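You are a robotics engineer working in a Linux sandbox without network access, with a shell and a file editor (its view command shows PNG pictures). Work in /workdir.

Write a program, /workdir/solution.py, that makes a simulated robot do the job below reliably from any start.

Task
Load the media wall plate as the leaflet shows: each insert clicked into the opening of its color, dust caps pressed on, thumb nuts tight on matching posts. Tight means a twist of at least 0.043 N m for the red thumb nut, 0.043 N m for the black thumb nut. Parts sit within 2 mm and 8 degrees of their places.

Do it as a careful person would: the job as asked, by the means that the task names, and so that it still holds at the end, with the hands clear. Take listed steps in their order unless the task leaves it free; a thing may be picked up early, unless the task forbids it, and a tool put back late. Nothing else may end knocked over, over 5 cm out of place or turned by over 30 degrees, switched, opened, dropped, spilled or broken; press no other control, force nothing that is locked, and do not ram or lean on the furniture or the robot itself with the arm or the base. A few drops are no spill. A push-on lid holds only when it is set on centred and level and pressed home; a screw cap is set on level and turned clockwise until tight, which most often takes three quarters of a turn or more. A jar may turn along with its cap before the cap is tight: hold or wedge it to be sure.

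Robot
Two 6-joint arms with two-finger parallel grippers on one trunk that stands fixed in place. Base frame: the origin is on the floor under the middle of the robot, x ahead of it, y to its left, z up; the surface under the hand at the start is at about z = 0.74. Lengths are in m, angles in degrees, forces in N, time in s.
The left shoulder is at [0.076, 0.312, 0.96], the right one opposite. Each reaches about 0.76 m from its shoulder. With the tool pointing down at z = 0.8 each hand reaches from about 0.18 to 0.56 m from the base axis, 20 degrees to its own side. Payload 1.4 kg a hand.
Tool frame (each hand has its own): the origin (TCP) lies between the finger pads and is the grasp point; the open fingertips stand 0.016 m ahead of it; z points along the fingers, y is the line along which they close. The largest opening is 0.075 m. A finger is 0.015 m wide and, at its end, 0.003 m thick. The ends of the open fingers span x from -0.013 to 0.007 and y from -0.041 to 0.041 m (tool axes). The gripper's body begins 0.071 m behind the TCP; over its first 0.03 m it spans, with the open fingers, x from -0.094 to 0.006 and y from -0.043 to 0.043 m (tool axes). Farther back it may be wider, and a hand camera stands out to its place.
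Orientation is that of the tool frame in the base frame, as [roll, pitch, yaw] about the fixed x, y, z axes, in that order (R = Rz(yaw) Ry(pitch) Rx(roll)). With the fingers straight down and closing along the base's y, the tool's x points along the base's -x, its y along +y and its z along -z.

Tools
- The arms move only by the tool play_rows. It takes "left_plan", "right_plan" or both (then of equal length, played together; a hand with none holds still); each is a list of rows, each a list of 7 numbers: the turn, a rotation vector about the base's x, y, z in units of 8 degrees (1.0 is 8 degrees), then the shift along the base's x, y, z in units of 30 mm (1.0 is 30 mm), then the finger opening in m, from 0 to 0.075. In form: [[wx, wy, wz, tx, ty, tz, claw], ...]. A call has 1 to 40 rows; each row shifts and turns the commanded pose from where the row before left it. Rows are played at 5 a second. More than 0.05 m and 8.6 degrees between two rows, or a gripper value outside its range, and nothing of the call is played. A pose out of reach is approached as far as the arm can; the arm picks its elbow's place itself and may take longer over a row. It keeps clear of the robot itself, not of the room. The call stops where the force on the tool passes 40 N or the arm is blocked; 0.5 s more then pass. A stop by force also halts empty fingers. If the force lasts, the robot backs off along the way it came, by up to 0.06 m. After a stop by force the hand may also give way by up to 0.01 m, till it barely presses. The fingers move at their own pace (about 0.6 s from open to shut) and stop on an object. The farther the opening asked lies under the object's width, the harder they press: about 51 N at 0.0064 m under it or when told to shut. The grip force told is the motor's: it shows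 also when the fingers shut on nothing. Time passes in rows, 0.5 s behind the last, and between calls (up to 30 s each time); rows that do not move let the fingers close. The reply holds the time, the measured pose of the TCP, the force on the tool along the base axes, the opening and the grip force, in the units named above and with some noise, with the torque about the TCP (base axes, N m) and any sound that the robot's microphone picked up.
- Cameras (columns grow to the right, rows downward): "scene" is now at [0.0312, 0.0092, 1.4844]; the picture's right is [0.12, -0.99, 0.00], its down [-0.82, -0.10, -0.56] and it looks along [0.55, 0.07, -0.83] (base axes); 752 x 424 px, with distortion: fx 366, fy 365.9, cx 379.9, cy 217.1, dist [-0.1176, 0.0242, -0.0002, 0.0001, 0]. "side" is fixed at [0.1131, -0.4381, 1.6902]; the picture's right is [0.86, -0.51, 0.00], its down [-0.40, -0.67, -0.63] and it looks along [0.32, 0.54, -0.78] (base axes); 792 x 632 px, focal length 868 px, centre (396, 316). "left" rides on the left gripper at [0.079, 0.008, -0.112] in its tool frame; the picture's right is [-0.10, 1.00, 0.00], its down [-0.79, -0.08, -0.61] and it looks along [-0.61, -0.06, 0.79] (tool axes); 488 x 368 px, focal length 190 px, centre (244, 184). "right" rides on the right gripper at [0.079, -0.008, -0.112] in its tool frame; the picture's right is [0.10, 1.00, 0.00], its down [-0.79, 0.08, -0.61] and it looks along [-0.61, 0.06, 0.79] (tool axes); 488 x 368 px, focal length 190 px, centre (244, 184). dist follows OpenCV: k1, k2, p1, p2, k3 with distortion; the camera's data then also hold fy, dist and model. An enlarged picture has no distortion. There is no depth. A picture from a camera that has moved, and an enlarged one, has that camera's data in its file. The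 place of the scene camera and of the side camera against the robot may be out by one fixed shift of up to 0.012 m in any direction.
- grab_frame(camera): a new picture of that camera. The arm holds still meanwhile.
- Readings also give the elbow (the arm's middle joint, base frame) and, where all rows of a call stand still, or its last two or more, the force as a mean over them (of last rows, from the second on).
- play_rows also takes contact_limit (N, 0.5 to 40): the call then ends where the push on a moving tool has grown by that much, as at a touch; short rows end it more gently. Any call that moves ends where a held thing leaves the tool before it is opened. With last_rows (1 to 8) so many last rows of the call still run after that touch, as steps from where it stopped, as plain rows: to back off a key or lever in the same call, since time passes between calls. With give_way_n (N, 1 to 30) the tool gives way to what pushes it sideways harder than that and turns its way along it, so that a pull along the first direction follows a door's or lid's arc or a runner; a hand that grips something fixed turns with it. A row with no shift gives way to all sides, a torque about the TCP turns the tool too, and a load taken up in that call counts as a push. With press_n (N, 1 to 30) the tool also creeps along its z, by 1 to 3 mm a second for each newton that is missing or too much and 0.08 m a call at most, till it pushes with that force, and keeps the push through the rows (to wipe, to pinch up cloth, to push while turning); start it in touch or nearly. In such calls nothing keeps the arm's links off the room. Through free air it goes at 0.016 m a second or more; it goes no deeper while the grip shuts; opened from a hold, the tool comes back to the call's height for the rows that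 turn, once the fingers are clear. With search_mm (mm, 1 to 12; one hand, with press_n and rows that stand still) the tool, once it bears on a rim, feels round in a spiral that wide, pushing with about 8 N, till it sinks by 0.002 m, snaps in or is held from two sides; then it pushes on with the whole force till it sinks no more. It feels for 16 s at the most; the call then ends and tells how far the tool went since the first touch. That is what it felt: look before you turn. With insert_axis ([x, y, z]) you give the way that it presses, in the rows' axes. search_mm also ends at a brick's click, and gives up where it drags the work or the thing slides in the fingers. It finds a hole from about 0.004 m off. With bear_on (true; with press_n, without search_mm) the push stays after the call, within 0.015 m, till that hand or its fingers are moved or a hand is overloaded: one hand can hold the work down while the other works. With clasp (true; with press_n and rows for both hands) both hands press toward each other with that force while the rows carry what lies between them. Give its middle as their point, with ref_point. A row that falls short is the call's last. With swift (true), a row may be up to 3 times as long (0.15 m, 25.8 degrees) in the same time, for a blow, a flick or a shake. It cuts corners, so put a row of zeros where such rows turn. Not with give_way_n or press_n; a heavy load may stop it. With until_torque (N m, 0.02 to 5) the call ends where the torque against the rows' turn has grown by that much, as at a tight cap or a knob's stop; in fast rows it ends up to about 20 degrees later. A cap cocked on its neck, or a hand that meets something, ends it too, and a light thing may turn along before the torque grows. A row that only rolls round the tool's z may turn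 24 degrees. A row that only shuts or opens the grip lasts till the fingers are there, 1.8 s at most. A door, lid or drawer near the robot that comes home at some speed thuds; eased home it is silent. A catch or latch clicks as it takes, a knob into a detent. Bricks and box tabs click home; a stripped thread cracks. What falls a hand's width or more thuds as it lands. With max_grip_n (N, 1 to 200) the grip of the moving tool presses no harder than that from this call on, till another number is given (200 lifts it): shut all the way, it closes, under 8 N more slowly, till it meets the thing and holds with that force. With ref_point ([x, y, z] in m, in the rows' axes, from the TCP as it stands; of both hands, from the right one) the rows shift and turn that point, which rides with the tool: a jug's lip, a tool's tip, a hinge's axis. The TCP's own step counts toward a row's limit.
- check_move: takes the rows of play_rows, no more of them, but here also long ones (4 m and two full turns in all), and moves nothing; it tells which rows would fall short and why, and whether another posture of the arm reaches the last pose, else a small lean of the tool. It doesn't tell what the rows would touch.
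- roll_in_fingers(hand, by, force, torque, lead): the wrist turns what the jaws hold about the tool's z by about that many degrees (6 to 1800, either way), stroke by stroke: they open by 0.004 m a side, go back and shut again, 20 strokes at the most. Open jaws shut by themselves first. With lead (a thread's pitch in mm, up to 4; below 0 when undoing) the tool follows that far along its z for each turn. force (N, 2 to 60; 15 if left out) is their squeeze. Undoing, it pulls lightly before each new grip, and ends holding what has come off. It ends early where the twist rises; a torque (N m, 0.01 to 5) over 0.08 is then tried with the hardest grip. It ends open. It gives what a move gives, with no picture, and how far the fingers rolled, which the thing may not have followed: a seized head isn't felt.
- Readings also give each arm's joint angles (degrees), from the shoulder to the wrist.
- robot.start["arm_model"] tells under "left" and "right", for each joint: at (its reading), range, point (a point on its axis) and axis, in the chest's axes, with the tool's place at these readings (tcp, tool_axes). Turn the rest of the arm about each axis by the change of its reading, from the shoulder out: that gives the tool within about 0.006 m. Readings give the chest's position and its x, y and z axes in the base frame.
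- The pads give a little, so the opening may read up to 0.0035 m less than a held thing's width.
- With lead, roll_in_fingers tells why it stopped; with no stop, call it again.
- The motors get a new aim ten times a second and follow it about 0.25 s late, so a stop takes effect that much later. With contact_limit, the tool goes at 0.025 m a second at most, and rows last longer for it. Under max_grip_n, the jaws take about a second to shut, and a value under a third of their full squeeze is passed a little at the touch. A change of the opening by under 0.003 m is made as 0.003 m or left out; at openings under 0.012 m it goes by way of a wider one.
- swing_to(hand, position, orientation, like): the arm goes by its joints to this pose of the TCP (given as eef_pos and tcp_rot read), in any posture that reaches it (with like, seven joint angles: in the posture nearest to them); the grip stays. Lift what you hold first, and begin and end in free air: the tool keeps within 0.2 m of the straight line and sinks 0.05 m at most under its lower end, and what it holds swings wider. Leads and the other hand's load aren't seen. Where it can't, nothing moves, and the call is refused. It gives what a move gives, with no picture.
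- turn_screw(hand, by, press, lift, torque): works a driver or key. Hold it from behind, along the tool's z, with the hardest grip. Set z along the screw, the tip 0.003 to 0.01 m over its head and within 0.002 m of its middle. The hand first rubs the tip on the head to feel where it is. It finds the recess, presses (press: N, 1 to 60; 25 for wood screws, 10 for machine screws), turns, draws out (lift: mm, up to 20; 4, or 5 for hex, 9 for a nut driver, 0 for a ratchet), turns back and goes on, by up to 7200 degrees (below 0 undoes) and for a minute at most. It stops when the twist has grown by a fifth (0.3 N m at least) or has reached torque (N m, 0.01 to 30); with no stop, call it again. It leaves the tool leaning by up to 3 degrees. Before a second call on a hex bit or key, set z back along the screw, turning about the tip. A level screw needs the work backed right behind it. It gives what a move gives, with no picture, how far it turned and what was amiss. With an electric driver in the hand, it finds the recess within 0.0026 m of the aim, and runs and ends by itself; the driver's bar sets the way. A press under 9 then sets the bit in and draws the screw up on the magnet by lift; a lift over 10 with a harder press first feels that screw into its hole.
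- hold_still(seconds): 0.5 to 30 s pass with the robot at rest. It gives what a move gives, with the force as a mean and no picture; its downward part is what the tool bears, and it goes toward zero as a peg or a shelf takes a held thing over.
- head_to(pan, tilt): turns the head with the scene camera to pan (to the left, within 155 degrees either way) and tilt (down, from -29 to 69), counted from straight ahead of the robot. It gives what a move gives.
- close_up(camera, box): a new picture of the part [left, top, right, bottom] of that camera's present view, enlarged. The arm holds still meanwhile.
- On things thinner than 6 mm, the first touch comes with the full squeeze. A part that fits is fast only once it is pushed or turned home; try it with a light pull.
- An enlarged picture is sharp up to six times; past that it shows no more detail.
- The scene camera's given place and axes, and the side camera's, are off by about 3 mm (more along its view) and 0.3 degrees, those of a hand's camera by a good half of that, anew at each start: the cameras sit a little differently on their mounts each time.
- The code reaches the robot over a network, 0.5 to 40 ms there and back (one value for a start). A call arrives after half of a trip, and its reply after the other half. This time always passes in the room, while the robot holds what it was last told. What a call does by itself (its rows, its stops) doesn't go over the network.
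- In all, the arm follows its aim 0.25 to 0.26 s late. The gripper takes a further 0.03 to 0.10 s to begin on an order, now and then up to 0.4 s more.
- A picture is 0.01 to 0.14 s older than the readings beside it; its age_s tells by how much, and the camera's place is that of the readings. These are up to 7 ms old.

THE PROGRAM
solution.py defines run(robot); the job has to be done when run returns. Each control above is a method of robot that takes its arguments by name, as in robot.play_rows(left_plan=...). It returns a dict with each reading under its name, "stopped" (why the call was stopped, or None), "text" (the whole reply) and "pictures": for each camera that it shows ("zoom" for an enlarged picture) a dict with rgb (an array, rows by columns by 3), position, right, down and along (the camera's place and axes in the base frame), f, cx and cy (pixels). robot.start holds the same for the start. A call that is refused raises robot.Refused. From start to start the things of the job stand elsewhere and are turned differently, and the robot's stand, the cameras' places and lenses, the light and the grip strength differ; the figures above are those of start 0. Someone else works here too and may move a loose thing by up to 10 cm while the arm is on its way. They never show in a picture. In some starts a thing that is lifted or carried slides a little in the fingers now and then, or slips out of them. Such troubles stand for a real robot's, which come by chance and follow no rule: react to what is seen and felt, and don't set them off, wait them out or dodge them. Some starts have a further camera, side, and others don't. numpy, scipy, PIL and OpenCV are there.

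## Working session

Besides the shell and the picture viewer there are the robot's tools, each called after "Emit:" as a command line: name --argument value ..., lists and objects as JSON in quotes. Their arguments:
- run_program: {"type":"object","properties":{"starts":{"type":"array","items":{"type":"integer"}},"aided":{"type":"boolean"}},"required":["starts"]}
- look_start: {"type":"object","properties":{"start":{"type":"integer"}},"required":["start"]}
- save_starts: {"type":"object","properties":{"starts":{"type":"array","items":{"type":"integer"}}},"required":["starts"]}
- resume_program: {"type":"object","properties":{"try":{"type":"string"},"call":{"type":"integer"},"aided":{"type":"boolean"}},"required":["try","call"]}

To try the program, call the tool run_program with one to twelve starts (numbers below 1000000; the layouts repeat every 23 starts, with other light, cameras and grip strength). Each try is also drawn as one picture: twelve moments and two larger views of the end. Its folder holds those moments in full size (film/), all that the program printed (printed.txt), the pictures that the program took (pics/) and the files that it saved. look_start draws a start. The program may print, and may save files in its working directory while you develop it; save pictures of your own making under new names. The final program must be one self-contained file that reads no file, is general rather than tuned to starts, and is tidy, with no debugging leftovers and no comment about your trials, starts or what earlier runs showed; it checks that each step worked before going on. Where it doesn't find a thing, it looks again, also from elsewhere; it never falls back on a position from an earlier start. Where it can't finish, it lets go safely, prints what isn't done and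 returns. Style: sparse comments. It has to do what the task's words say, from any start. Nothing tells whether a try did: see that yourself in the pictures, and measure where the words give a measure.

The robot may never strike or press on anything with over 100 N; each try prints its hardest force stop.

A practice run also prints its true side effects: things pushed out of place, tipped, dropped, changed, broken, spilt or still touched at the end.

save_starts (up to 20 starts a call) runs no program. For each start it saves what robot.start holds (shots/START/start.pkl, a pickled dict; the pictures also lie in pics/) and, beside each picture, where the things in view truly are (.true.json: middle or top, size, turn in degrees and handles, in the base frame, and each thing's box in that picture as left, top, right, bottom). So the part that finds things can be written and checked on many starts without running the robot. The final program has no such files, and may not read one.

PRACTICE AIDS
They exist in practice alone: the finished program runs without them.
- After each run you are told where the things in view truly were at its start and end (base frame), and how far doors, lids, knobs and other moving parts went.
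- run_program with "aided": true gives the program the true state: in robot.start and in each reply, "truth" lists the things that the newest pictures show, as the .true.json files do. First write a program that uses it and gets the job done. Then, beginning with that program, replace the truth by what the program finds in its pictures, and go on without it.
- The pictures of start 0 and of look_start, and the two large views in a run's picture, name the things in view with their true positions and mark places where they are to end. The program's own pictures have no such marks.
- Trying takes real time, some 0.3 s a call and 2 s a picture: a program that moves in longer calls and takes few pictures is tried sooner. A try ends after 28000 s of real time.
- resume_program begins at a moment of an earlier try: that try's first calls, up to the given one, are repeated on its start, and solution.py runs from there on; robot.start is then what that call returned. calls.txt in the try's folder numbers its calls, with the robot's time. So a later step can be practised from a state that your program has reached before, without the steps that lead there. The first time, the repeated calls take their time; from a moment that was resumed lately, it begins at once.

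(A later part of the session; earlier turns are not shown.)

```bash
cd /workdir && cat src/g_plan.py; cat src/c_things.py; cat dev/t_low2.py
```

```text
# ---------------------------------------------------------------- planning

NEVER = 1e6
LEANS = {0: 0.0, -1: 0.1, 1: 0.1, -2: 0.4, 2: 0.4}
SPOTS = [(x, y) for x in (0.39, 0.32) for y in (0, -0.1, 0.1, -0.2, 0.2, -0.3, 0.3)]
LONGEST_LEVER = 0.08
Grasp = collections.namedtuple('Grasp', 'cost arm tool width spare exact')


def tool_pose(point, yaw, tilt):
    """The tool heading this way, its fingers tilted forward from straight down."""
    return pose(rot(Z, yaw) @ DOWN @ rot(Y, -tilt), point)


def lever(T):
    """How far the fingertips stand to the side of the wrist."""
    return np.linalg.norm(T[..., :2, :3] @ (PAD + [HAND_OFF, 0, HAND]), axis=-1)


def room(T, cloud, others):
    """For each tool pose, the least distance of the cloud from all things, in units of the margin that it needs."""
    points, margins = cloud
    placed = points @ T[:, :3, :3].transpose(0, 2, 1) + T[:, None, :3, 3]
    least = ((placed[..., 2] - TABLE) / margins).min(1)
    free = least > -1
    least[free] = np.minimum(least[free], (clearance(placed[free], others + [(TRUNK, np.eye(4))], 0.025) / margins).min(1))
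    return least


def strain(arm, T):
    """The cost of the arm's postures in these tool poses and a little above them."""
    _, reach, joint = arm.solve(np.array([T, raised(T, 0.04)]))
    reach, joint = reach.min(0), joint.min(0)
    cost = 1.5 * np.clip(1 - reach / 0.04, 0, 1) ** 2 + 0.5 * np.clip(1 - joint / 16, 0, 1) ** 2
    return np.where((reach > 0.008) & (joint > 4), cost, NEVER)


def crowding(free, least):
    return np.where(free > least, 0.6 / np.maximum(free, 0.5) ** 2, NEVER)


def purchase(model, G):
    """For tool poses in the model's frame: where the two fingers meet it, and the area (mm²) that they hold between them."""
    x, z = np.meshgrid(np.arange(-20, 9, 1.8), np.arange(17.7, -4, -1.8))
    depth = np.minimum(np.minimum(16.5 - z, 6.5 - x), 0.7 * (x - np.interp(-z, -FINGER[:, 0], FINGER[:, 1])))
    pad, depth = np.c_[x[depth > -1.3], 0 * x[depth > -1.3], z[depth > -1.3]] / 1000, depth[depth > -1.3]
    points = pad @ G[:, :3, :3].transpose(0, 2, 1) + G[:, None, :3, 3]
    low, high = np.ones(points.shape[:2]), -np.ones(points.shape[:2])
    for solid in model.solids:
        enter, leave = solid.pierced(points, G[:, None, :3, 1], -1, 1)
        low, high = np.where(leave > enter, np.minimum(low, enter), low), np.where(leave > enter, np.maximum(high, leave), high)
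    width = high.max(1) - low.min(1)
    area = (np.exp((high - low - width[:, None]) / 0.001) * (high > low) * (depth > 1)).sum(1) * 1.8 ** 2
    return low.min(1), high.max(1), area


class Planner:
    """Finds the cheapest way to bring a part to its seat, setting it down on the table to grip it anew where needed."""

    def __init__(self, world, arms, part):
        self.world, self.arms, self.part, self.others = world, arms, part, world.others(part)
        grips = part.grips()
        self.widths = [np.abs(axis) @ (part.model.high - part.model.low) for axis, _, _ in grips]
        self.grasps = [np.array([pose(rot(axis, a) @ np.c_[np.roll(axis, 2) * axis.sum(), axis, np.roll(axis, 1)], point) @ pose(None, -pad)
                                 for a in range(0, 360, 10)]) for axis, point, pad in grips]
        spots = sorted(SPOTS, key=lambda s: -clearance(np.array([[*s, TABLE + 0.005]]), self.others, 0.045)[0])
        self.spots = spots[:3] + [s for s in spots[3:] if clearance(np.array([[*s, TABLE + 0.005]]), self.others, 0.05)[0] > 0.045]
        self.stages = np.array([part.resting(R, *spot, TABLE) for spot in self.spots for rest in part.rests for R in part.turns(rest, 30)])
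        self.to_go, self.holding = self.values()

    def costs(self, poses, grasps, width, spare=0.005, slope=0.1, fine=True, least=1.0, care=1.0):
        """The cost of each grasp, by arm, pose of the part, spin that leaves the part the same, and grasp."""
        T = poses[:, None, None] @ self.part.spins[:, None] @ grasps
        cost = np.full((len(self.arms), *T.shape[:3]), NEVER)
        level = (np.abs(T[..., 2, 1]) < slope) & (T[..., 2, 2] < -0.3)
        T = T[level]
        postures = np.array([strain(arm, T) for arm in self.arms])
        reached, free = postures.min(0) < NEVER, np.zeros(len(T))
        free[reached] = room(T[reached], hand_points(round(1000 * width), round(1000 * (width + 2 * spare)), fine), self.others)
        cost[:, level] = care * postures + crowding(free, least) + 0.3 * np.abs(T[:, 2, 1])
        return cost

    def seat_costs(self, grasps, width, least):
        seat = self.world.seat(self.part)
        reach = lever(seat @ grasps)
        pressing = 0 if self.part.is_nut else 2 * np.minimum(reach, LONGEST_LEVER) + 0.6 * (reach > LONGEST_LEVER)
        edge_on = 0.5 * (apply(seat, grasps[:, :3, :3] @ EYE + grasps[:, :3, 3])[:, 2] < PLATE_TOP + 0.02)
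        return self.costs(seat[None], grasps, width, 0.004, 0.25, least=least, care=3)[:, 0] + pressing + edge_on

    def values(self):
        """The cost still to come for the part lying in each staging pose, and for the part held in each grasp."""
        ways = list(zip(self.grasps, self.widths))
        seat = np.stack([self.seat_costs(*way, 1.0).min(1) for way in ways], 1)
        take = np.stack([self.costs(self.stages, *way, fine=False).min(2) for way in ways], 2)
        leave = np.min([np.roll(take, k, -1) + cost for k, cost in LEANS.items()], axis=0)
        holding = seat
        for _ in range(4):
            to_go = 1 + (take + holding[:, None]).min((0, 2, 3))
            holding = np.minimum(seat, (leave + to_go[:, None, None]).min(1))
        return to_go, holding

    def doubt(self, tools, shunned):
        """What speaks against these tool poses: a part that the camera can't see, or a likeness to ones that failed."""
        eyes = tools[..., :3, :3] @ EYE + tools[..., :3, 3] + 0.03 * Z
        cost = 0.6 * ~in_sight(eyes.reshape(-1, 3), self.part.middle(), self.others).reshape(eyes.shape[:-1])
        return cost + sum(within(np.linalg.norm(tools[..., :3, :3] - T[:3, :3], axis=(-2, -1)), 0, 0.2, 0.3) for T in shunned)

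    def grasp(self, shunned=()):
        """The best way to take the part squarely where it lies."""
        part, found = self.part, []
        for (spare, extra), (i, grasps) in itertools.product(((0.005, 0), (0.003, 0.4)), enumerate(self.grasps)):
            cost = self.costs(part.pose[None], grasps, self.widths[i], spare, 0.7)[:, 0] + self.holding[:, None, i]
            cost += self.doubt(part.pose @ part.spins[:, None] @ grasps, shunned) + extra
            arm, spin, a = np.unravel_index(cost.argmin(), cost.shape)
            found.append(Grasp(cost.min(), self.arms[arm], part.spins[spin] @ grasps[a], self.widths[i], spare, True))
        best = min(found, key=lambda g: g.cost)
        return best if best.cost < NEVER else None

    def pinch(self, rng, shunned=(), count=30000):
        """Any hold that gets the part out of a tight corner."""
        part, model, spare = self.part, self.part.model, 0.003
        i = rng.integers(len(model.spot), size=count)
        y = model.spot_normal[i] + rng.normal(0, 0.2, (count, 3)) * rng.random((count, 1))
        z = np.cross(y, np.cross(-part.pose[2, :3] + rng.normal(0, 0.5, (count, 3)), y))
        R = np.stack([np.cross(y, z), y, z], -1)
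        G = np.tile(np.eye(4), (count, 1, 1))
        G[:, :3, :3] = R / np.linalg.norm(R, axis=1, keepdims=True)
        G[:, :3, 3] = model.spot[i] + rng.normal(0, 0.001, (count, 3)) - G[:, :3, :3] @ PAD
        T = part.pose @ G
        G = G[(np.min([strain(arm, T) for arm in self.arms], 0) < NEVER) & (np.abs(T[:, 2, 1]) < 0.5) & (T[:, 2, 2] < -0.5)][:6000]
        low, high, area = purchase(model, G)
        G[:, :3, 3] += G[:, :3, 1] * (low + high)[:, None] / 2
        G, widths, area = G[area > 0.5], np.round(1000 * (high - low))[area > 0.5], area[area > 0.5]
        if not len(G):
            return None
        T, free = part.pose @ G, np.zeros(len(G))
        for width in set(widths):
            free[widths == width] = room(T[widths == width], hand_points(width, width + 2000 * spare), self.others)
        cost = np.array([strain(arm, T) for arm in self.arms]) + crowding(free, -2) + 3 * np.maximum(1 - free, 0) + 4 / np.sqrt(area) + self.doubt(T, shunned) + (widths < 8)
        arm, k = np.unravel_index(cost.argmin(), cost.shape)
        self.pinched = area[k], free[k]  #dbg
        return Grasp(cost.min(), self.arms[arm], G[k], widths[k] / 1000, spare, False) if cost.min() < NEVER else None

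    def destination(self, arm, held, width, may_seat):
        """Where to bring the part that sits so in the tool frame: its pose, and whether that is its seat."""
        part, n, grasp = self.part, self.arms.index(arm), inv(held)
        cost = self.seat_costs(grasp[None], width, 0.2)[n, :, 0] + NEVER * (not may_seat)
        best = cost.min() - 0.5, self.world.seat(part) @ part.spins[cost.argmin()], True
        for k, extra in LEANS.items():
            lean = pose(rot(grasp[:3, 1], 10 * k), part.model.middle) @ pose(None, -part.model.middle)
            cost = self.costs(self.stages, (lean @ grasp)[None], width, slope=0.55, fine=False, least=-0.3)[n, ..., 0]
            cost += extra + np.minimum(self.to_go, 20)[:, None]
            stage, spin = np.unravel_index(cost.argmin(), cost.shape)
            if cost.min() < best[0]:
                T = self.stages[stage] @ part.spins[spin] @ lean
                best = cost.min(), part.resting(T[:3, :3], *part.middle(T)[:2], TABLE), False
        if best[0] < NEVER / 2:
            return best[1:]
        R = (arm.tool() @ held)[:3, :3]
        anyhow = np.array([part.resting(rot(Z, yaw) @ R, *spot, TABLE) for spot in self.spots for yaw in range(0, 360, 30)])
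        return anyhow[(strain(arm, anyhow @ grasp) + np.linalg.norm(anyhow[:, :3, :3] - R, axis=(1, 2)) / 10).argmin()], False


# ---------------------------------------------------------------- the things of the job

TABLE, BOARD_TOP, RACK_TOP, PLATE_TOP = 0.74, 0.752, 0.776, 0.78
OPENINGS = {'blue': (-46, 21), 'white': (0, 21), 'red': (46, 21), 'orange': (-46, -21), 'grey': (0, -21), 'black': (46, -21)}


def holder_model():
    holes = [(rectangle(15.1, 16.7, 0, x, y), Z) for x, y in OPENINGS.values()]
    labels = [(rectangle(22.1, 9.1, 0, x, np.sign(y) * 38.6), Z) for x, y in OPENINGS.values()]
    sign = rectangle(120.2, 16.8, 70, y=-18.9) @ rot(X, 90).T
    rails = [box(189.8, 29.9, -30.8, -6.2, y=y) for y in (-55, 55)]
    bevels = [Solid(rectangle(189.8, 29.9, -6.2, y=y), rectangle(187.4, 27.5, -5, y=y), edges='outline') for y in (-55, 55)]
    return Model([box(161.8, 114.2, -5, 0), *rails, *bevels, box(209.8, 159, -37.3, -30.8)], holes + labels + [(sign, -Y)], 0.003, 0.01)


def board_model():
    pockets = [(rectangle(15.9, 17.5, 24, x, 33), Z) for x in (-50, 0, 50)]
    return Model([box(160, 120, -12, 0), box(150, 40, 0, 24, y=33)], pockets, 0.003, 0.01)


def leaflet_model():
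    lean = rot(X, 59)
    card = Solid(rectangle(420, 300, -3, y=150) @ lean.T, rectangle(420, 300, 0, y=150) @ lean.T)
    frames = [rectangle(400, 132, 0, 0, 207), rectangle(90, 68, 0, 150, 65)]
    return Model([card], [(frame @ lean.T, lean[:, 2]) for frame in frames], 0.006, 0.05)


def insert_model(paint, height, extras=(), outlines=(), width=16.6):
    nose = [box(14.5, 16.4, -7.5, 0, paint), Solid(rectangle(11.8, 13.4, -9), rectangle(14.5, 16.4, -7.5), paint)]
    return Model([box(width, 20.6, 0, height, paint), box(7.9, 21.5, 0.3, 9.2, paint), *nose, *extras], outlines)


def jack_model(paint):
    return insert_model(paint, 14, [box(3.5, 18, 14, 22, 'white', x=x) for x in (-5, 5)])


def coupler_model():
    return insert_model('grey', 24, [box(5.4, 14.8, 24, 24.3, 'hole', edges=False)], [(rectangle(5.4, 14.8, 24.3), Z)])


def post_model(paint):
    return insert_model(paint, 14, [rod(10.2, -20, -9, 'brass'), rod(8.5, -21, -20, 'brass', 10.2),
                                    rod(5.8, 14, 24.7, 'brass'), rod(5.8, 24.7, 25.9, 'brass', 4.2)], width=16.8)


def coax_model():
    return insert_model('white', 13.1, [rod(9.2, -18.2, -9, 'brass'), rod(7.7, -19.2, -18.2, 'brass', 9.2),
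                                        rod(9.2, 13.1, 24, 'brass'), rod(9.2, 24, 25, 'brass', 7.7)])


def cap_model():
    walls = [box(2.1, 23.2, 0, 8, 'white', x=x) for x in (-8.15, 8.15)] + [box(14.2, 2.1, 0, 8, 'white', y=y) for y in (-10.55, 10.55)]
    return Model([box(18.4, 23.2, 8, 10.9, 'white'), Solid(rectangle(18.4, 23.2, 10.9), rectangle(17.2, 22, 11.5), 'white'), *walls])


def nut_model(paint):
    body = [rod(13.7, 0, 0.8, paint, 14.9), rod(14.9, 0.8, 14.9, paint, edges='outline'), rod(16.1, 2.9, 14, paint, edges='outline')]
    ends = [rod(14.9, 14.9, 16, paint, 11.6, edges='outline'), rod(6.7, -0.3, 0, 'hole', edges=False)]
    return Model(body + ends, [(circle(6.7, -0.3), -Z)], 0.0007, 0.0013)


NUT_MOUTH = Wire([circle(6.7, 0)[np.arange(-1, 20)]], 2)


def finger_outline(gap):
    tips = [[(4.5, s * (gap / 2 + t), 16.6) for t in (0.6, 2)] for s in (-1, 1)]
    backs = [[(7.6, s * (gap / 2 + t), z) for t, z in ((1.45, 12.6), (6.4, -15.3), (13.95, -33.4))] for s in (-1, 1)]
    return Wire([np.array(line) / 1000 for line in tips + backs])


# Sections of a finger: z, least x, most x and thickness in the tool frame (mm).
FINGER = np.array([(16.5, 1, 5.5, 2), (9, -8, 7, 3), (-15, -28, 7, 6.4), (-42, -58, 7, 17), (-52, -93, 7, 21), (-62, -94, 7, 25)])
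HOUSING = [box(101, 88, -88, -62, x=-43.5, edges=False), box(60, 60, -200, -88, x=-44, edges=False),
           box(90, 24, -128, -108, x=30, edges=False), box(26, 40, -134, -106, x=86, edges=False)]
EYE, PAD = np.array([0.079, 0, -0.112]), np.array([0.002, 0, 0.012])
TRUNK = Model([box(360, 940, 740, 860, edges=False), box(260, 400, 860, 1500, edges=False)], spots=1)


@functools.lru_cache(None)
def hand_model(gap):
    """The gripper without its camera, for an opening in whole millimetres."""
    solids = []
    for s in (-1, 1):
        rings = [np.array([[a, gap / 2, z], [b, gap / 2, z], [b, gap / 2 + t, z], [a, gap / 2 + t, z]]) * [1e-3, s * 1e-3, 1e-3]
                 for z, a, b, t in FINGER]
        solids += [Solid(u, v, edges=False) for u, v in zip(rings, rings[1:])]
    return Model(solids + HOUSING[:2], spots=1)


@functools.lru_cache(None)
def hand_points(shut, wide, fine=True):
    """Points over the room that the gripper takes between two openings (mm), and the margin that each needs."""
    points = []
    for z in (16.5, 13, 9, 4, -2, -8, -15, -24, -33, -42, -52, -62) if fine else FINGER[:, 0]:
        a, b, t = (np.interp(-z, -FINGER[:, 0], FINGER[:, i]) for i in (1, 2, 3))
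        xs = np.linspace(a, b, 2 + fine * int((b - a) / (7 - 0.12 * z)))
        ys = np.linspace(wide / 2 + t, shut / 2, 3 if fine else 1)
        points += [(x / 1000, s * y / 1000, z / 1000) for x in xs for y in ys for s in (-1, 1)]
    for solid in HOUSING:
        points += itertools.product(*np.linspace(solid.points.min(0), solid.points.max(0), 3 if fine else 2).T)
    points = np.array(points)
    return points, 0.0005 + 0.032 * np.linalg.norm((points - [0.003, 0, 0.016]) * [1, 0, 1], axis=1)
exec(open('/workdir/dev/replay.py').read())
np.set_printoptions(precision=1)
W=World(); M=W.holder_model
def cands(view, model, T, reach, spread, others):
    slider = Slider(view.coarse(4), 4, reach, 0.1)
    H = view.swung(T, T[:3,3], slider.best(*view.edge_terms(model, T, others))[1]); out=[]
    for S,widths in ((H,(16,4)),(T,(16,4)),(T,(6,4))):
        for w in widths: S = fit([view], model, S, spread, others, w)
        out.append((view.matches(model,S,others),S))
    return out
def mean(m): return m.sum()/max(len(m),25)
RULES={'A':lambda c,T:c[0],
 'B':lambda c,T:max(c[:2],key=lambda f:mean(f[0])),
 'C':lambda c,T:max(c[:2],key=lambda f:(f[0]-.3).sum()),
 'D':lambda c,T:max(c[:2],key=lambda f:mean(f[0])-0.2*np.sum((f[1][:3,3]-T[:3,3])**2)/.005**2),
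 'E':lambda c,T:max(c[::2],key=lambda f:(f[0]-.3).sum()),
 'F':lambda c,T:max(c[::2],key=lambda f:mean(f[0])-0.2*np.sum((f[1][:3,3]-T[:3,3])**2)/.005**2)}
def sequences(runs):
    seq=[];last=None
    for run,n,kind,name,line,_ in entries(runs,'.'):
        if kind=='holder':
            if (run,name)!=last or n-seq[-1][-1][1]>3: seq.append([]); last=run,name
            seq[-1].append((run,n))
    return [s for s in seq if len(s)>2]
tot={k:[] for k in RULES}
for s in sequences(sys.argv[1]):
    st=[pickle.load(open(f'/workdir/runs/{r}/v{n:03d}.pkl','rb')) for r,n in s[:12]]
    if len(st[0])<8 or min(d[3][2,3] for d in st)>0.80: continue
    Hs={k:None for k in RULES}; log={k:[] for k in RULES}
    for (run,n),d in zip(s,st):
        view,Ts,_=load(run,n); d=d[7]; W.holder=d['holder']
        q,tool,gap,k,held=min(d['arms'],key=lambda a:np.linalg.norm(a[1][:3,3]-view.eye))
        if k is None: break
        oth=[(hand_model(round(1000*gap)),tool),(W.parts[k].model,tool@held)]
        place=inv(W.holder)@W.seat(W.parts[k]); cache={}
        for key,rule in RULES.items():
            first=Hs[key] is None; T=W.holder if first else Hs[key]; point=(T@place)[:3,3]; origin=pose(None,point)
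            ck=T.tobytes()
            if ck not in cache:
                g=Group([(M,T)]+[(p.model,T@inv(W.holder)@S) for p,S,z in zip(W.parts,d['poses'],d['seated']) if z],origin)
                ray,spread=unit(point-view.eye),spread_of(0.7,2)
                if ray[2]>-.22: spread[3:,3:]-=0.999*spread[3,3]*np.outer(ray,ray)
                cache[ck]=cands(view,g,origin,(0.012 if first else 0.005)*view.scale(point),spread,oth)
            m,seen=(RULES['A'] if first else rule)(cache[ck],origin); Hs[key]=seen@inv(origin)@T
            if not first: log[key].append((1000*np.linalg.norm(seen[:3,3]-point),mean(m),n))
    if not log['A']: continue
    for k in RULES: tot[k]+=log[k]
    if max(max(l)[0] for l in log.values())>3.5: print(s[0],{k:'%.1f@%d'%max(l)[::2] for k,l in log.items()},flush=True)
for k,l in tot.items():
    l=np.array(l); print(k,len(l),'jumps>4',(l[:,0]>4).sum(),'low',(l[:,1]<.38).sum(),'median',np.median(l[:,:2],0).round(2).tolist())
```

```bash
cd /workdir && sed -n 280,312p src/h_job.py; cat dev/dbg.py; cat dev/edit.py; cat mk.sh
```

```text
    def release(self, arm, T):
        """Let go of the held part, which stands at T. A part that was held askew may click home only now."""
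        part, arm.part = arm.part, None
        part.pose, part.last_seen = T, part.middle(T)
        try:
            arm.grip(arm.gap + 0.011)
            arm.line(shifted(arm.tool(), 0.035 * across(arm.tool())), 0.008, learn=False)
        finally:
            part.seated |= arm.clicked
            self.world.move_holder(self.world.holder)

    def put_down(self, arm, T):
        goal = T @ inv(arm.held)
        self.travel(arm, raised(goal, 0.02))
        arm.line(raised(goal, -0.002), 0.005, learn=False)
        say('   put', gap_of(goal, arm.tool()), arm.force)  #dbg
        self.release(arm, arm.tool() @ arm.held)

    # ------------------------------------------------------------ mounting

    def align(self, arm, holder, place, height, within, setback):
        """Bring the held part over its place on the holder, so that the shoulder lowers it to this height dead on."""
        part = arm.part
        tip = -height * Z if part.is_insert else 0 * Z
        offset = height * Z - setback * arm.skid((holder @ place)[:3, 3])
        for turn in range(7):
            goal = shifted(holder @ place, offset)
            point = apply(goal, tip)
            up = (0.003 + 2 * within) * arm.arc(point)
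            short = (point + up - apply(arm.tool() @ arm.held, tip))[2]
            if short > 0.002:
                arm.rock(short, point)
            elif turn == 0:

import pickle, time, traceback
np.set_printoptions(precision=1, suppress=True, linewidth=220)
OUT = open('out.txt', 'w'); COUNT = [0]; SHOTS = []
def say(*a): print(*a, file=OUT, flush=True)
def show(view, items, name, others=()):
    im = np.ascontiguousarray(view.rgb[..., ::-1]).copy()
    for model, T in items:
        for p in view.outline(model, T, others)[1]: cv2.circle(im, tuple(np.round(p * 8).astype(int)), 5, (0, 255, 0), -1, cv2.LINE_AA, 3)
    COUNT[0] += 1; cv2.putText(im, str(COUNT[0]), (3, 22), 0, 0.8, (0, 255, 255), 2); cv2.imwrite(f'v{COUNT[0]:03d}_{name}.jpg', im); OUT.write(f'#{COUNT[0]}')
    pickle.dump((cv2.imencode('.png', view.rgb)[1], view.f, view.centre, view.camera, view.white, [T for _, T in items], [T for _, T in others], state()), open(f'v{COUNT[0]:03d}.pkl', 'wb'))
JOB = []; CAP = 5000; STIR_LOOK = False
def state():
    w = JOB[0].world
    return dict(holder=w.holder, boards=list(w.boards), leaflet=w.leaflet, poses=[p.pose for p in w.parts], seated=[p.seated for p in w.parts], truth=TRUTH.get('last'), shift=TRUTH.get('shift'),
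                arms=[(a.q, a.tool(), a.gap, a.part and w.parts.index(a.part), a.held) for a in JOB[0].arms])
def check_time(r):
    if r['t'] > CAP: raise RuntimeError('time cap')
    return r['t']
def extra(r):
    return [l[:150] for l in map(str.strip, r['text'].split('\n')) if l and 'stops so far' not in l[:14] and not l.startswith(('left', 'right', 'chest', 'head', 't:', 'truth', 'stops so far')) and not (l.startswith('played') and 'stop' not in l and 'short' not in l)]
def desc(T):
    R = T[:3, :3]; yaw = np.degrees(np.arctan2(-R[0, 1], R[1, 1])); d = rot(Z, -yaw) @ R[:, 2]
    return '%d/%d/%d' % (round(yaw), round(np.degrees(np.arctan2(d[0], -d[2]))), round(np.degrees(np.arcsin(R[2, 1]))))
TRUTH = {}
def fresh_truth(job, camera='scene'):
    if 'truth' not in job.robot.start and not TRUTH.get('on'): return []
    return job.robot.grab_frame(camera=camera).get('truth', [])
def versus_truth(job, part, T, truth=None):
    ts = [t for t in (truth if truth is not None else TRUTH.get('last', [])) if t['name'] == part.name]
    if not ts or 'shift' not in TRUTH: return ''
    c = part.middle(T) - TRUTH['shift']; t = min(ts, key=lambda t: np.linalg.norm(c - t['centre']))
    return 'err %s tilt %.0f/%.0f' % (1000 * (c - t['centre']), between(T[:3, 2], Z), t['tilt'])
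def truth_of(job, part):
    ts = [t for t in TRUTH.get('last', []) if t['name'] == part.name]
    if not ts or 'shift' not in TRUTH: return ''
    c = part.middle(job.world.seat(part)) - TRUTH['shift']; t = min(ts, key=lambda t: np.linalg.norm(c - t['centre']))
    return 'true %s tilt %.0f' % (1000 * (t['centre'] - c) @ job.world.holder[:3, :3], t['tilt'])
def log_survey(job):
    w = job.world; truth = fresh_truth(job); hs = [t for t in truth if 'holder' in t['name']]
    if hs: TRUTH['shift'] = w.holder[:3, 3] - [*hs[0]['centre'][:2], .78]
    say('survey holder', 1000 * w.holder[:3, 3], 'boards', *[1000 * b[:2, 3] for b in w.boards], 'leaflet', w.leaflet is not None)
    for p in w.parts:
        e = '' if p.pose is None else versus_truth(job, p, p.pose, truth)
        if not p.seated and (p.pose is None or COUNT[0] == 0): say('    ', p.name, p.pose is not None and ('%s tilt %.0f' % (np.round(1000 * p.middle()), between(p.pose[:3, 2], Z)), e))
ONLY = None
def skip(job, part): return ONLY is not None and job.world.parts.index(part) not in ONLY
_zoom = zoom
def zoom(robot, *a):
    class Spy:
        def close_up(self, **k):
            r = robot.close_up(**k)
            if 'truth' in r: TRUTH['last'] = r['truth']
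            return r
    return _zoom(Spy(), *a)
_run = run
def run(robot):
    t0 = time.time()
    try: _run(robot)
    except Exception: say(traceback.format_exc()); print(traceback.format_exc()[-300:])
    say('END', 'real %.0f' % (time.time() - t0), 'cpu %.0f' % time.process_time())
def edit(p, *pairs):
    s = open(p).read()
    for a, b in pairs:
        if isinstance(a, tuple):
            i = s.index(a[0]); j = s.index(a[1], i + 1) if a[1] else len(s); s = s[:i] + b + s[j:]
        else:
            assert s.count(a) == 1, (p, a, s.count(a)); s = s.replace(a, b)
    open(p, 'w').write(s)
#!/bin/bash
# ./mk.sh final | ./mk.sh [python lines to append]
cd /workdir
if [ "$1" = final ]; then cat src/[a-i]_*.py | grep -v '#dbg' > solution.py; else cat src/[a-i]_*.py dev/dbg.py > solution.py; echo "$@" >> solution.py; fi
python3 -m py_compile solution.py && echo built
```

```bash
cd /workdir && cat src/a_kin.py src/b_shapes.py; cat dev/sum.py
```

```text
import collections
import contextlib
import functools
import itertools

import cv2
import numpy as np
from scipy.optimize import least_squares
from scipy.spatial.transform import Rotation

HANDS = ('left', 'right')
X, Y, Z = np.eye(3)


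def unit(v):
    v = np.asarray(v, float)
    return v / max(np.linalg.norm(v), 1e-12)


def rot(axis, degrees):
    return cv2.Rodrigues(unit(axis) * np.radians(degrees))[0]


def rotvec(R):
    return Rotation.from_matrix(R).as_rotvec()


def angle(R):
    return np.degrees(np.arccos(np.clip((np.trace(R[:3, :3]) - 1) / 2, -1, 1)))


def between(a, b):
    return np.degrees(np.arccos(np.clip(unit(a) @ unit(b), -1, 1)))


def pose(R=None, p=(0, 0, 0)):
    T = np.eye(4)
    if R is not None:
        T[:3, :3] = R
    T[:3, 3] = p
    return T


def inv(T):
    return pose(T[:3, :3].T, -T[:3, :3].T @ T[:3, 3])


def apply(T, points):
    return np.asarray(points, float) @ T[:3, :3].T + T[:3, 3]


def shifted(T, d):
    return pose(T[:3, :3], T[:3, 3] + d)


def raised(T, height):
    return T + (pose(None, height * Z) - np.eye(4))


def twist(v):
    return pose(cv2.Rodrigues(np.array(v[:3], float))[0], v[3:6])


def blend(A, B, s):
    turn = cv2.Rodrigues(s * rotvec(B[:3, :3] @ A[:3, :3].T))[0]
    return pose(turn @ A[:3, :3], (1 - s) * A[:3, 3] + s * B[:3, 3])


DOWN = np.diag([-1.0, 1.0, -1.0])
UPPER, FORE, FORE_BEND = 0.264, np.hypot(0.245, 0.06), np.arctan2(0.06, 0.245)
WRIST, HAND, HAND_OFF = 0.074, 0.1663, 0.044
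LOW = np.array([-148, -88, 2, -88, 2, -118.0])
HIGH = np.array([173, 118, 175, 88, 178, 118.0])


def side_of(hand):
    return 1.0 if hand == 'left' else -1.0


def solve_arm(hand, T):
    """Joint angles for a stack of tool poses, and the room left in reach (m) and joint range (degrees)."""
    T = np.asarray(T, float)
    s = side_of(hand)
    R = T[..., :3, :3]
    w = T[..., :3, 3] - R @ np.array([HAND_OFF, 0, HAND]) - np.array([0.06, 0.3 * s, 0.96])
    az = np.arctan2(w[..., 1], w[..., 0])
    c, n = np.cos(az)[..., None], np.sin(az)[..., None]
    M = np.stack([c * R[..., 0, :] + n * R[..., 1, :], c * R[..., 1, :] - n * R[..., 0, :], R[..., 2, :]], -2) @ DOWN
    pitch = np.arctan2(M[..., 0, 2], M[..., 2, 2])
    sway = -np.arcsin(np.clip(M[..., 1, 2], -1, 1))
    roll = np.arctan2(M[..., 1, 0], M[..., 1, 1])
    r = np.hypot(w[..., 0], w[..., 1]) - 0.02 + WRIST * np.sin(pitch)
    h = w[..., 2] + WRIST * np.cos(pitch)
    d = np.maximum(np.hypot(r, h), 1e-6)
    bend = np.arccos(np.clip((d * d - UPPER ** 2 - FORE ** 2) / (2 * UPPER * FORE), -1, 1))
    q1 = np.arctan2(r, h) - np.arctan2(FORE * np.sin(bend), UPPER + FORE * np.cos(bend))
    q2 = bend + FORE_BEND
    q = np.degrees(np.stack([-s * az, q1, q2, pitch + np.pi - q1 - q2, np.pi / 2 + s * sway, s * roll], -1))
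    return q, UPPER + FORE - d, np.minimum(q - LOW, HIGH - q).min(-1)


def arm_frames(hand, q):
    """Shoulder, elbow, wrist and hand-root points and the tool pose for six joint angles."""
    s = side_of(hand)
    A = rot(Z, -s * q[0])
    shoulder = np.array([0.06, 0.3 * s, 0.96]) + A @ [0.02, 0, 0]
    elbow = shoulder + A @ rot(Y, q[1]) @ [0, 0, UPPER]
    wrist = elbow + A @ rot(Y, q[1] + q[2] - 90) @ [0.245, 0, 0.06]
    B = A @ rot(Y, q[1] + q[2] + q[3] - 180)
    root = wrist - B @ [0, 0, WRIST]
    R = B @ rot(X, s * (q[4] - 90)) @ rot(Z, s * q[5]) @ DOWN
    return np.array([shoulder, elbow, wrist, root]), pose(R, root + R @ [HAND_OFF, 0, HAND])


# ---------------------------------------------------------------- shapes


class Solid:
    """A convex body between two matching outlines."""

    def __init__(self, low, high, paint=None, round_=False, edges=True):
        low, high = np.asarray(low, float), np.asarray(high, float)
        n = len(low)
        self.points, self.paint = np.vstack([low, high]), paint
        self.middle = self.points.mean(0)
        self.radius = np.linalg.norm(self.points - self.middle, axis=1).max()
        self.faces = [[i, (i + 1) % n, n + (i + 1) % n, n + i] for i in range(n)] + [list(range(n)), list(range(n, 2 * n))]
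        normals = []
        for face in self.faces:
            p = self.points[face]
            normal = unit(np.cross(p - p.mean(0), np.roll(p, -1, 0) - p.mean(0)).sum(0))
            normals.append(normal if normal @ (p.mean(0) - self.middle) > 0 else -normal)
        self.normals = np.array(normals)
        self.levels = (self.points @ self.normals.T).max(0)
        self.edges = []
        for i in range(n if edges else 0):
            j = (i + 1) % n
            self.edges += [(low[i], high[i], normals[(i - 1) % n], normals[i], round_),
                           (low[i], low[j], normals[i], normals[n], edges == 'outline'),
                           (high[i], high[j], normals[i], normals[n + 1], edges == 'outline')]

    def pierced(self, points, ways, first, last):
        """Where lines through the points enter and leave the body, within these bounds."""
        rate = ways @ self.normals.T
        t = (self.levels - points @ self.normals.T) / np.where(np.abs(rate) < 1e-12, 1e-12, rate)
        return np.where(rate < 0, t, first).max(-1), np.where(rate >= 0, t, last).min(-1)

    def hides(self, points, eye):
        enter, leave = self.pierced(points, eye - points, 0, 1)
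        return (leave - enter) * np.linalg.norm(eye - points, axis=1) > 3e-4

    def distance(self, points):
        return (points @ self.normals.T - self.levels).max(-1)


def rectangle(w, d, z, x=0.0, y=0.0):
    return np.array([[x + i * w / 2, y + j * d / 2, z] for i, j in ((-1, -1), (1, -1), (1, 1), (-1, 1))]) / 1000


def circle(d, z, x=0.0, y=0.0, n=20):
    a = np.arange(n) * 2 * np.pi / n
    return np.c_[x + d / 2 * np.cos(a), y + d / 2 * np.sin(a), np.full(n, z)] / 1000


def box(w, d, z0, z1, paint=None, x=0.0, y=0.0, **k):
    return Solid(rectangle(w, d, z0, x, y), rectangle(w, d, z1, x, y), paint, **k)


def rod(d, z0, z1, paint=None, top=None, **k):
    return Solid(circle(d, z0), circle(top or d, z1), paint, round_=True, **k)


class Model:
    """Solids and drawn outlines, sampled along their edges and over their faces."""

    def __init__(self, solids, outlines=(), step=0.001, spots=None):
        self.solids, self.outlines, self.step = solids, [outline for outline, _ in outlines], step
        self.points = np.vstack([s.points for s in solids])
        self.low, self.high = self.points.min(0), self.points.max(0)
        self.middle = (self.low + self.high) / 2
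        self.radius = np.linalg.norm(self.points - self.middle, axis=1).max()
        edges = [e for s in solids for e in s.edges]
        for outline, normal in outlines:
            edges += [(a, b, normal, normal, False) for a, b in zip(outline, np.roll(outline, -1, 0))]
        rows = []
        for a, b, na, nb, smooth in edges:
            n = max(1, int(np.linalg.norm(b - a) / step))
            rows += [[*(a + (b - a) * (i + 0.5) / n), *unit(b - a), *na, *nb, smooth] for i in range(n)]
        rows = np.array(rows).reshape(-1, 13)
        rows = rows[np.sort(np.unique(np.round(rows[:, :3], 5), axis=0, return_index=True)[1])]
        rows = rows[self.distance(rows[:, :3]) > -5e-5]
        self.at, self.way, self.na, self.nb = (rows[:, i:i + 3] for i in (0, 3, 6, 9))
        self.smooth = rows[:, 12] > 0
        self.spacing = spots or 2 * step
        self.spot, self.spot_normal, self.spot_paint = self.cover(self.spacing)

    def cover(self, step):
        rng, points, normals, paints = np.random.default_rng(0), [], [], []
        for s in self.solids:
            for face, normal in zip(s.faces, s.normals):
                p = s.points[face]
                area = np.linalg.norm(np.cross(p - p[0], np.roll(p, -1, 0) - p[0]).sum(0)) / 2
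                for _ in range(int(area / step ** 2 + rng.random())):
                    i, u, v = rng.integers(len(p)), rng.random(), np.sqrt(rng.random())
                    q = p.mean(0) + 0.9 * v * (u * p[i] + (1 - u) * p[i - 1] - p.mean(0))
                    points.append(q), normals.append(normal), paints.append(s.paint or '')
        points, normals = np.array(points).reshape(-1, 3), np.array(normals).reshape(-1, 3)
        free = self.distance(points + 2e-4 * normals) > 0
        return points[free], normals[free], np.array(paints)[free]

    def distance(self, points):
        return np.min([s.distance(points) for s in self.solids], axis=0)

    def hides(self, points, eye):
        hidden = np.zeros(len(points), bool)
        for s in self.solids:
            hidden |= s.hides(points, eye)
        return hidden

    def edges_seen(self, eye):
        ray = eye - self.at
        ray /= np.linalg.norm(ray, axis=1)[:, None]
        a, b = (self.na * ray).sum(1), (self.nb * ray).sum(1)
        outline = (a > 0) != (b > 0)
        i = np.flatnonzero(outline | (~self.smooth & (np.minimum(a, b) > 0.12)))
        return i[~self.hides(self.at[i] + 5e-5 * (self.na[i] + self.nb[i]), eye)]

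    def spots_seen(self, eye):
        ray = eye - self.spot
        facing = (self.spot_normal * ray).sum(1) / np.linalg.norm(ray, axis=1)
        i = np.flatnonzero(facing > 0.15)
        i = i[~self.hides(self.spot[i] + 1e-4 * self.spot_normal[i], eye)]
        return i, facing[i]


class Group:
    """Several placed models, fitted as one."""

    def __init__(self, members, origin):
        self.members = [(model, inv(origin) @ T) for model, T in members]
        self.at = np.vstack([apply(T, model.at) for model, T in self.members])
        self.way = np.vstack([model.way @ T[:3, :3].T for model, T in self.members])

    def edges_seen(self, eye):
        seen, first = [], 0
        for model, T in self.members:
            i = first + model.edges_seen(apply(inv(T), eye))
            seen.append(i[in_sight(self.at[i], eye, [m for m in self.members if m[1] is not T])])
            first += len(model.at)
        return np.concatenate(seen)


def in_sight(points, eye, others):
    free = np.ones(len(points), bool)
    if len(points):
        middle = points.mean(0)
        reach, line = np.linalg.norm(points - middle, axis=1).max(), unit(eye - middle)
        for model, T in others:
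            d = apply(T, model.middle) - middle
            if np.linalg.norm(d - max(d @ line, 0) * line) < reach + model.radius:
                free &= ~model.hides(apply(inv(T), points + 4e-4 * line), apply(inv(T), eye))
    return free


def clearance(points, others, most=0.03):
    """Distance of each point from the nearest of the placed models."""
    flat = points.reshape(-1, 3)
    gap = np.full(len(flat), most)
    for model, T in others:
        local = apply(inv(T), flat)
        near = ((local > model.low - most) & (local < model.high + most)).all(1)
        if near.any():
            gap[near] = np.minimum(gap[near], model.distance(local[near]))
    return gap.reshape(points.shape[:-1])


class Wire:
    """Lines that are always in view."""

    def __init__(self, lines, samples=14):
        steps = (np.arange(samples)[:, None] + 0.5) / samples
        pairs = [(a, b) for line in lines for a, b in zip(line, line[1:])]
        self.at = np.vstack([a + (b - a) * (0.15 + 0.7 * steps) for a, b in pairs])
        self.way = np.repeat([unit(b - a) for a, b in pairs], samples, axis=0)

    def edges_seen(self, eye):
        return np.arange(len(self.at))
import sys, glob, re
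for d in sorted(glob.glob(f'/workdir/runs/{sys.argv[1]}*'), key=lambda d: int(d.split('start')[1])):
    out = []; last = None; pic = ''
    for i, l in enumerate(open(d + '/out.txt')):
        m = re.match(r'^(#\d+)+', l)
        if m: pic = m.group(1); l = l[m.end():]
        m = re.match(r'^((?:\w+ ){2,3})(\d+)$', l)
        if m:
            if m.group(1) != last: out.append(' |' + ''.join(w[:3] for w in m.group(1).split()[::2 if 'dust' not in l else 1]) + '@' + m.group(2))
            last = m.group(1); out.append('.')
        if 'TROUBLE' in l: out.append('<' + l.split('TROUBLE ')[1].strip()[-22:].replace(' ', '_') + pic + '>')
        if '   grasp' in l and 'exact' not in l: out.append('p')
        if 'push' in l and 'True' in l: out.append('*' + l.split()[1])
        if 'Traceback' in l: out.append(' CRASH')
        if l.startswith('END'): out.append(' ' + l.strip())
    print(d.split('_')[-1], ''.join(out))
```

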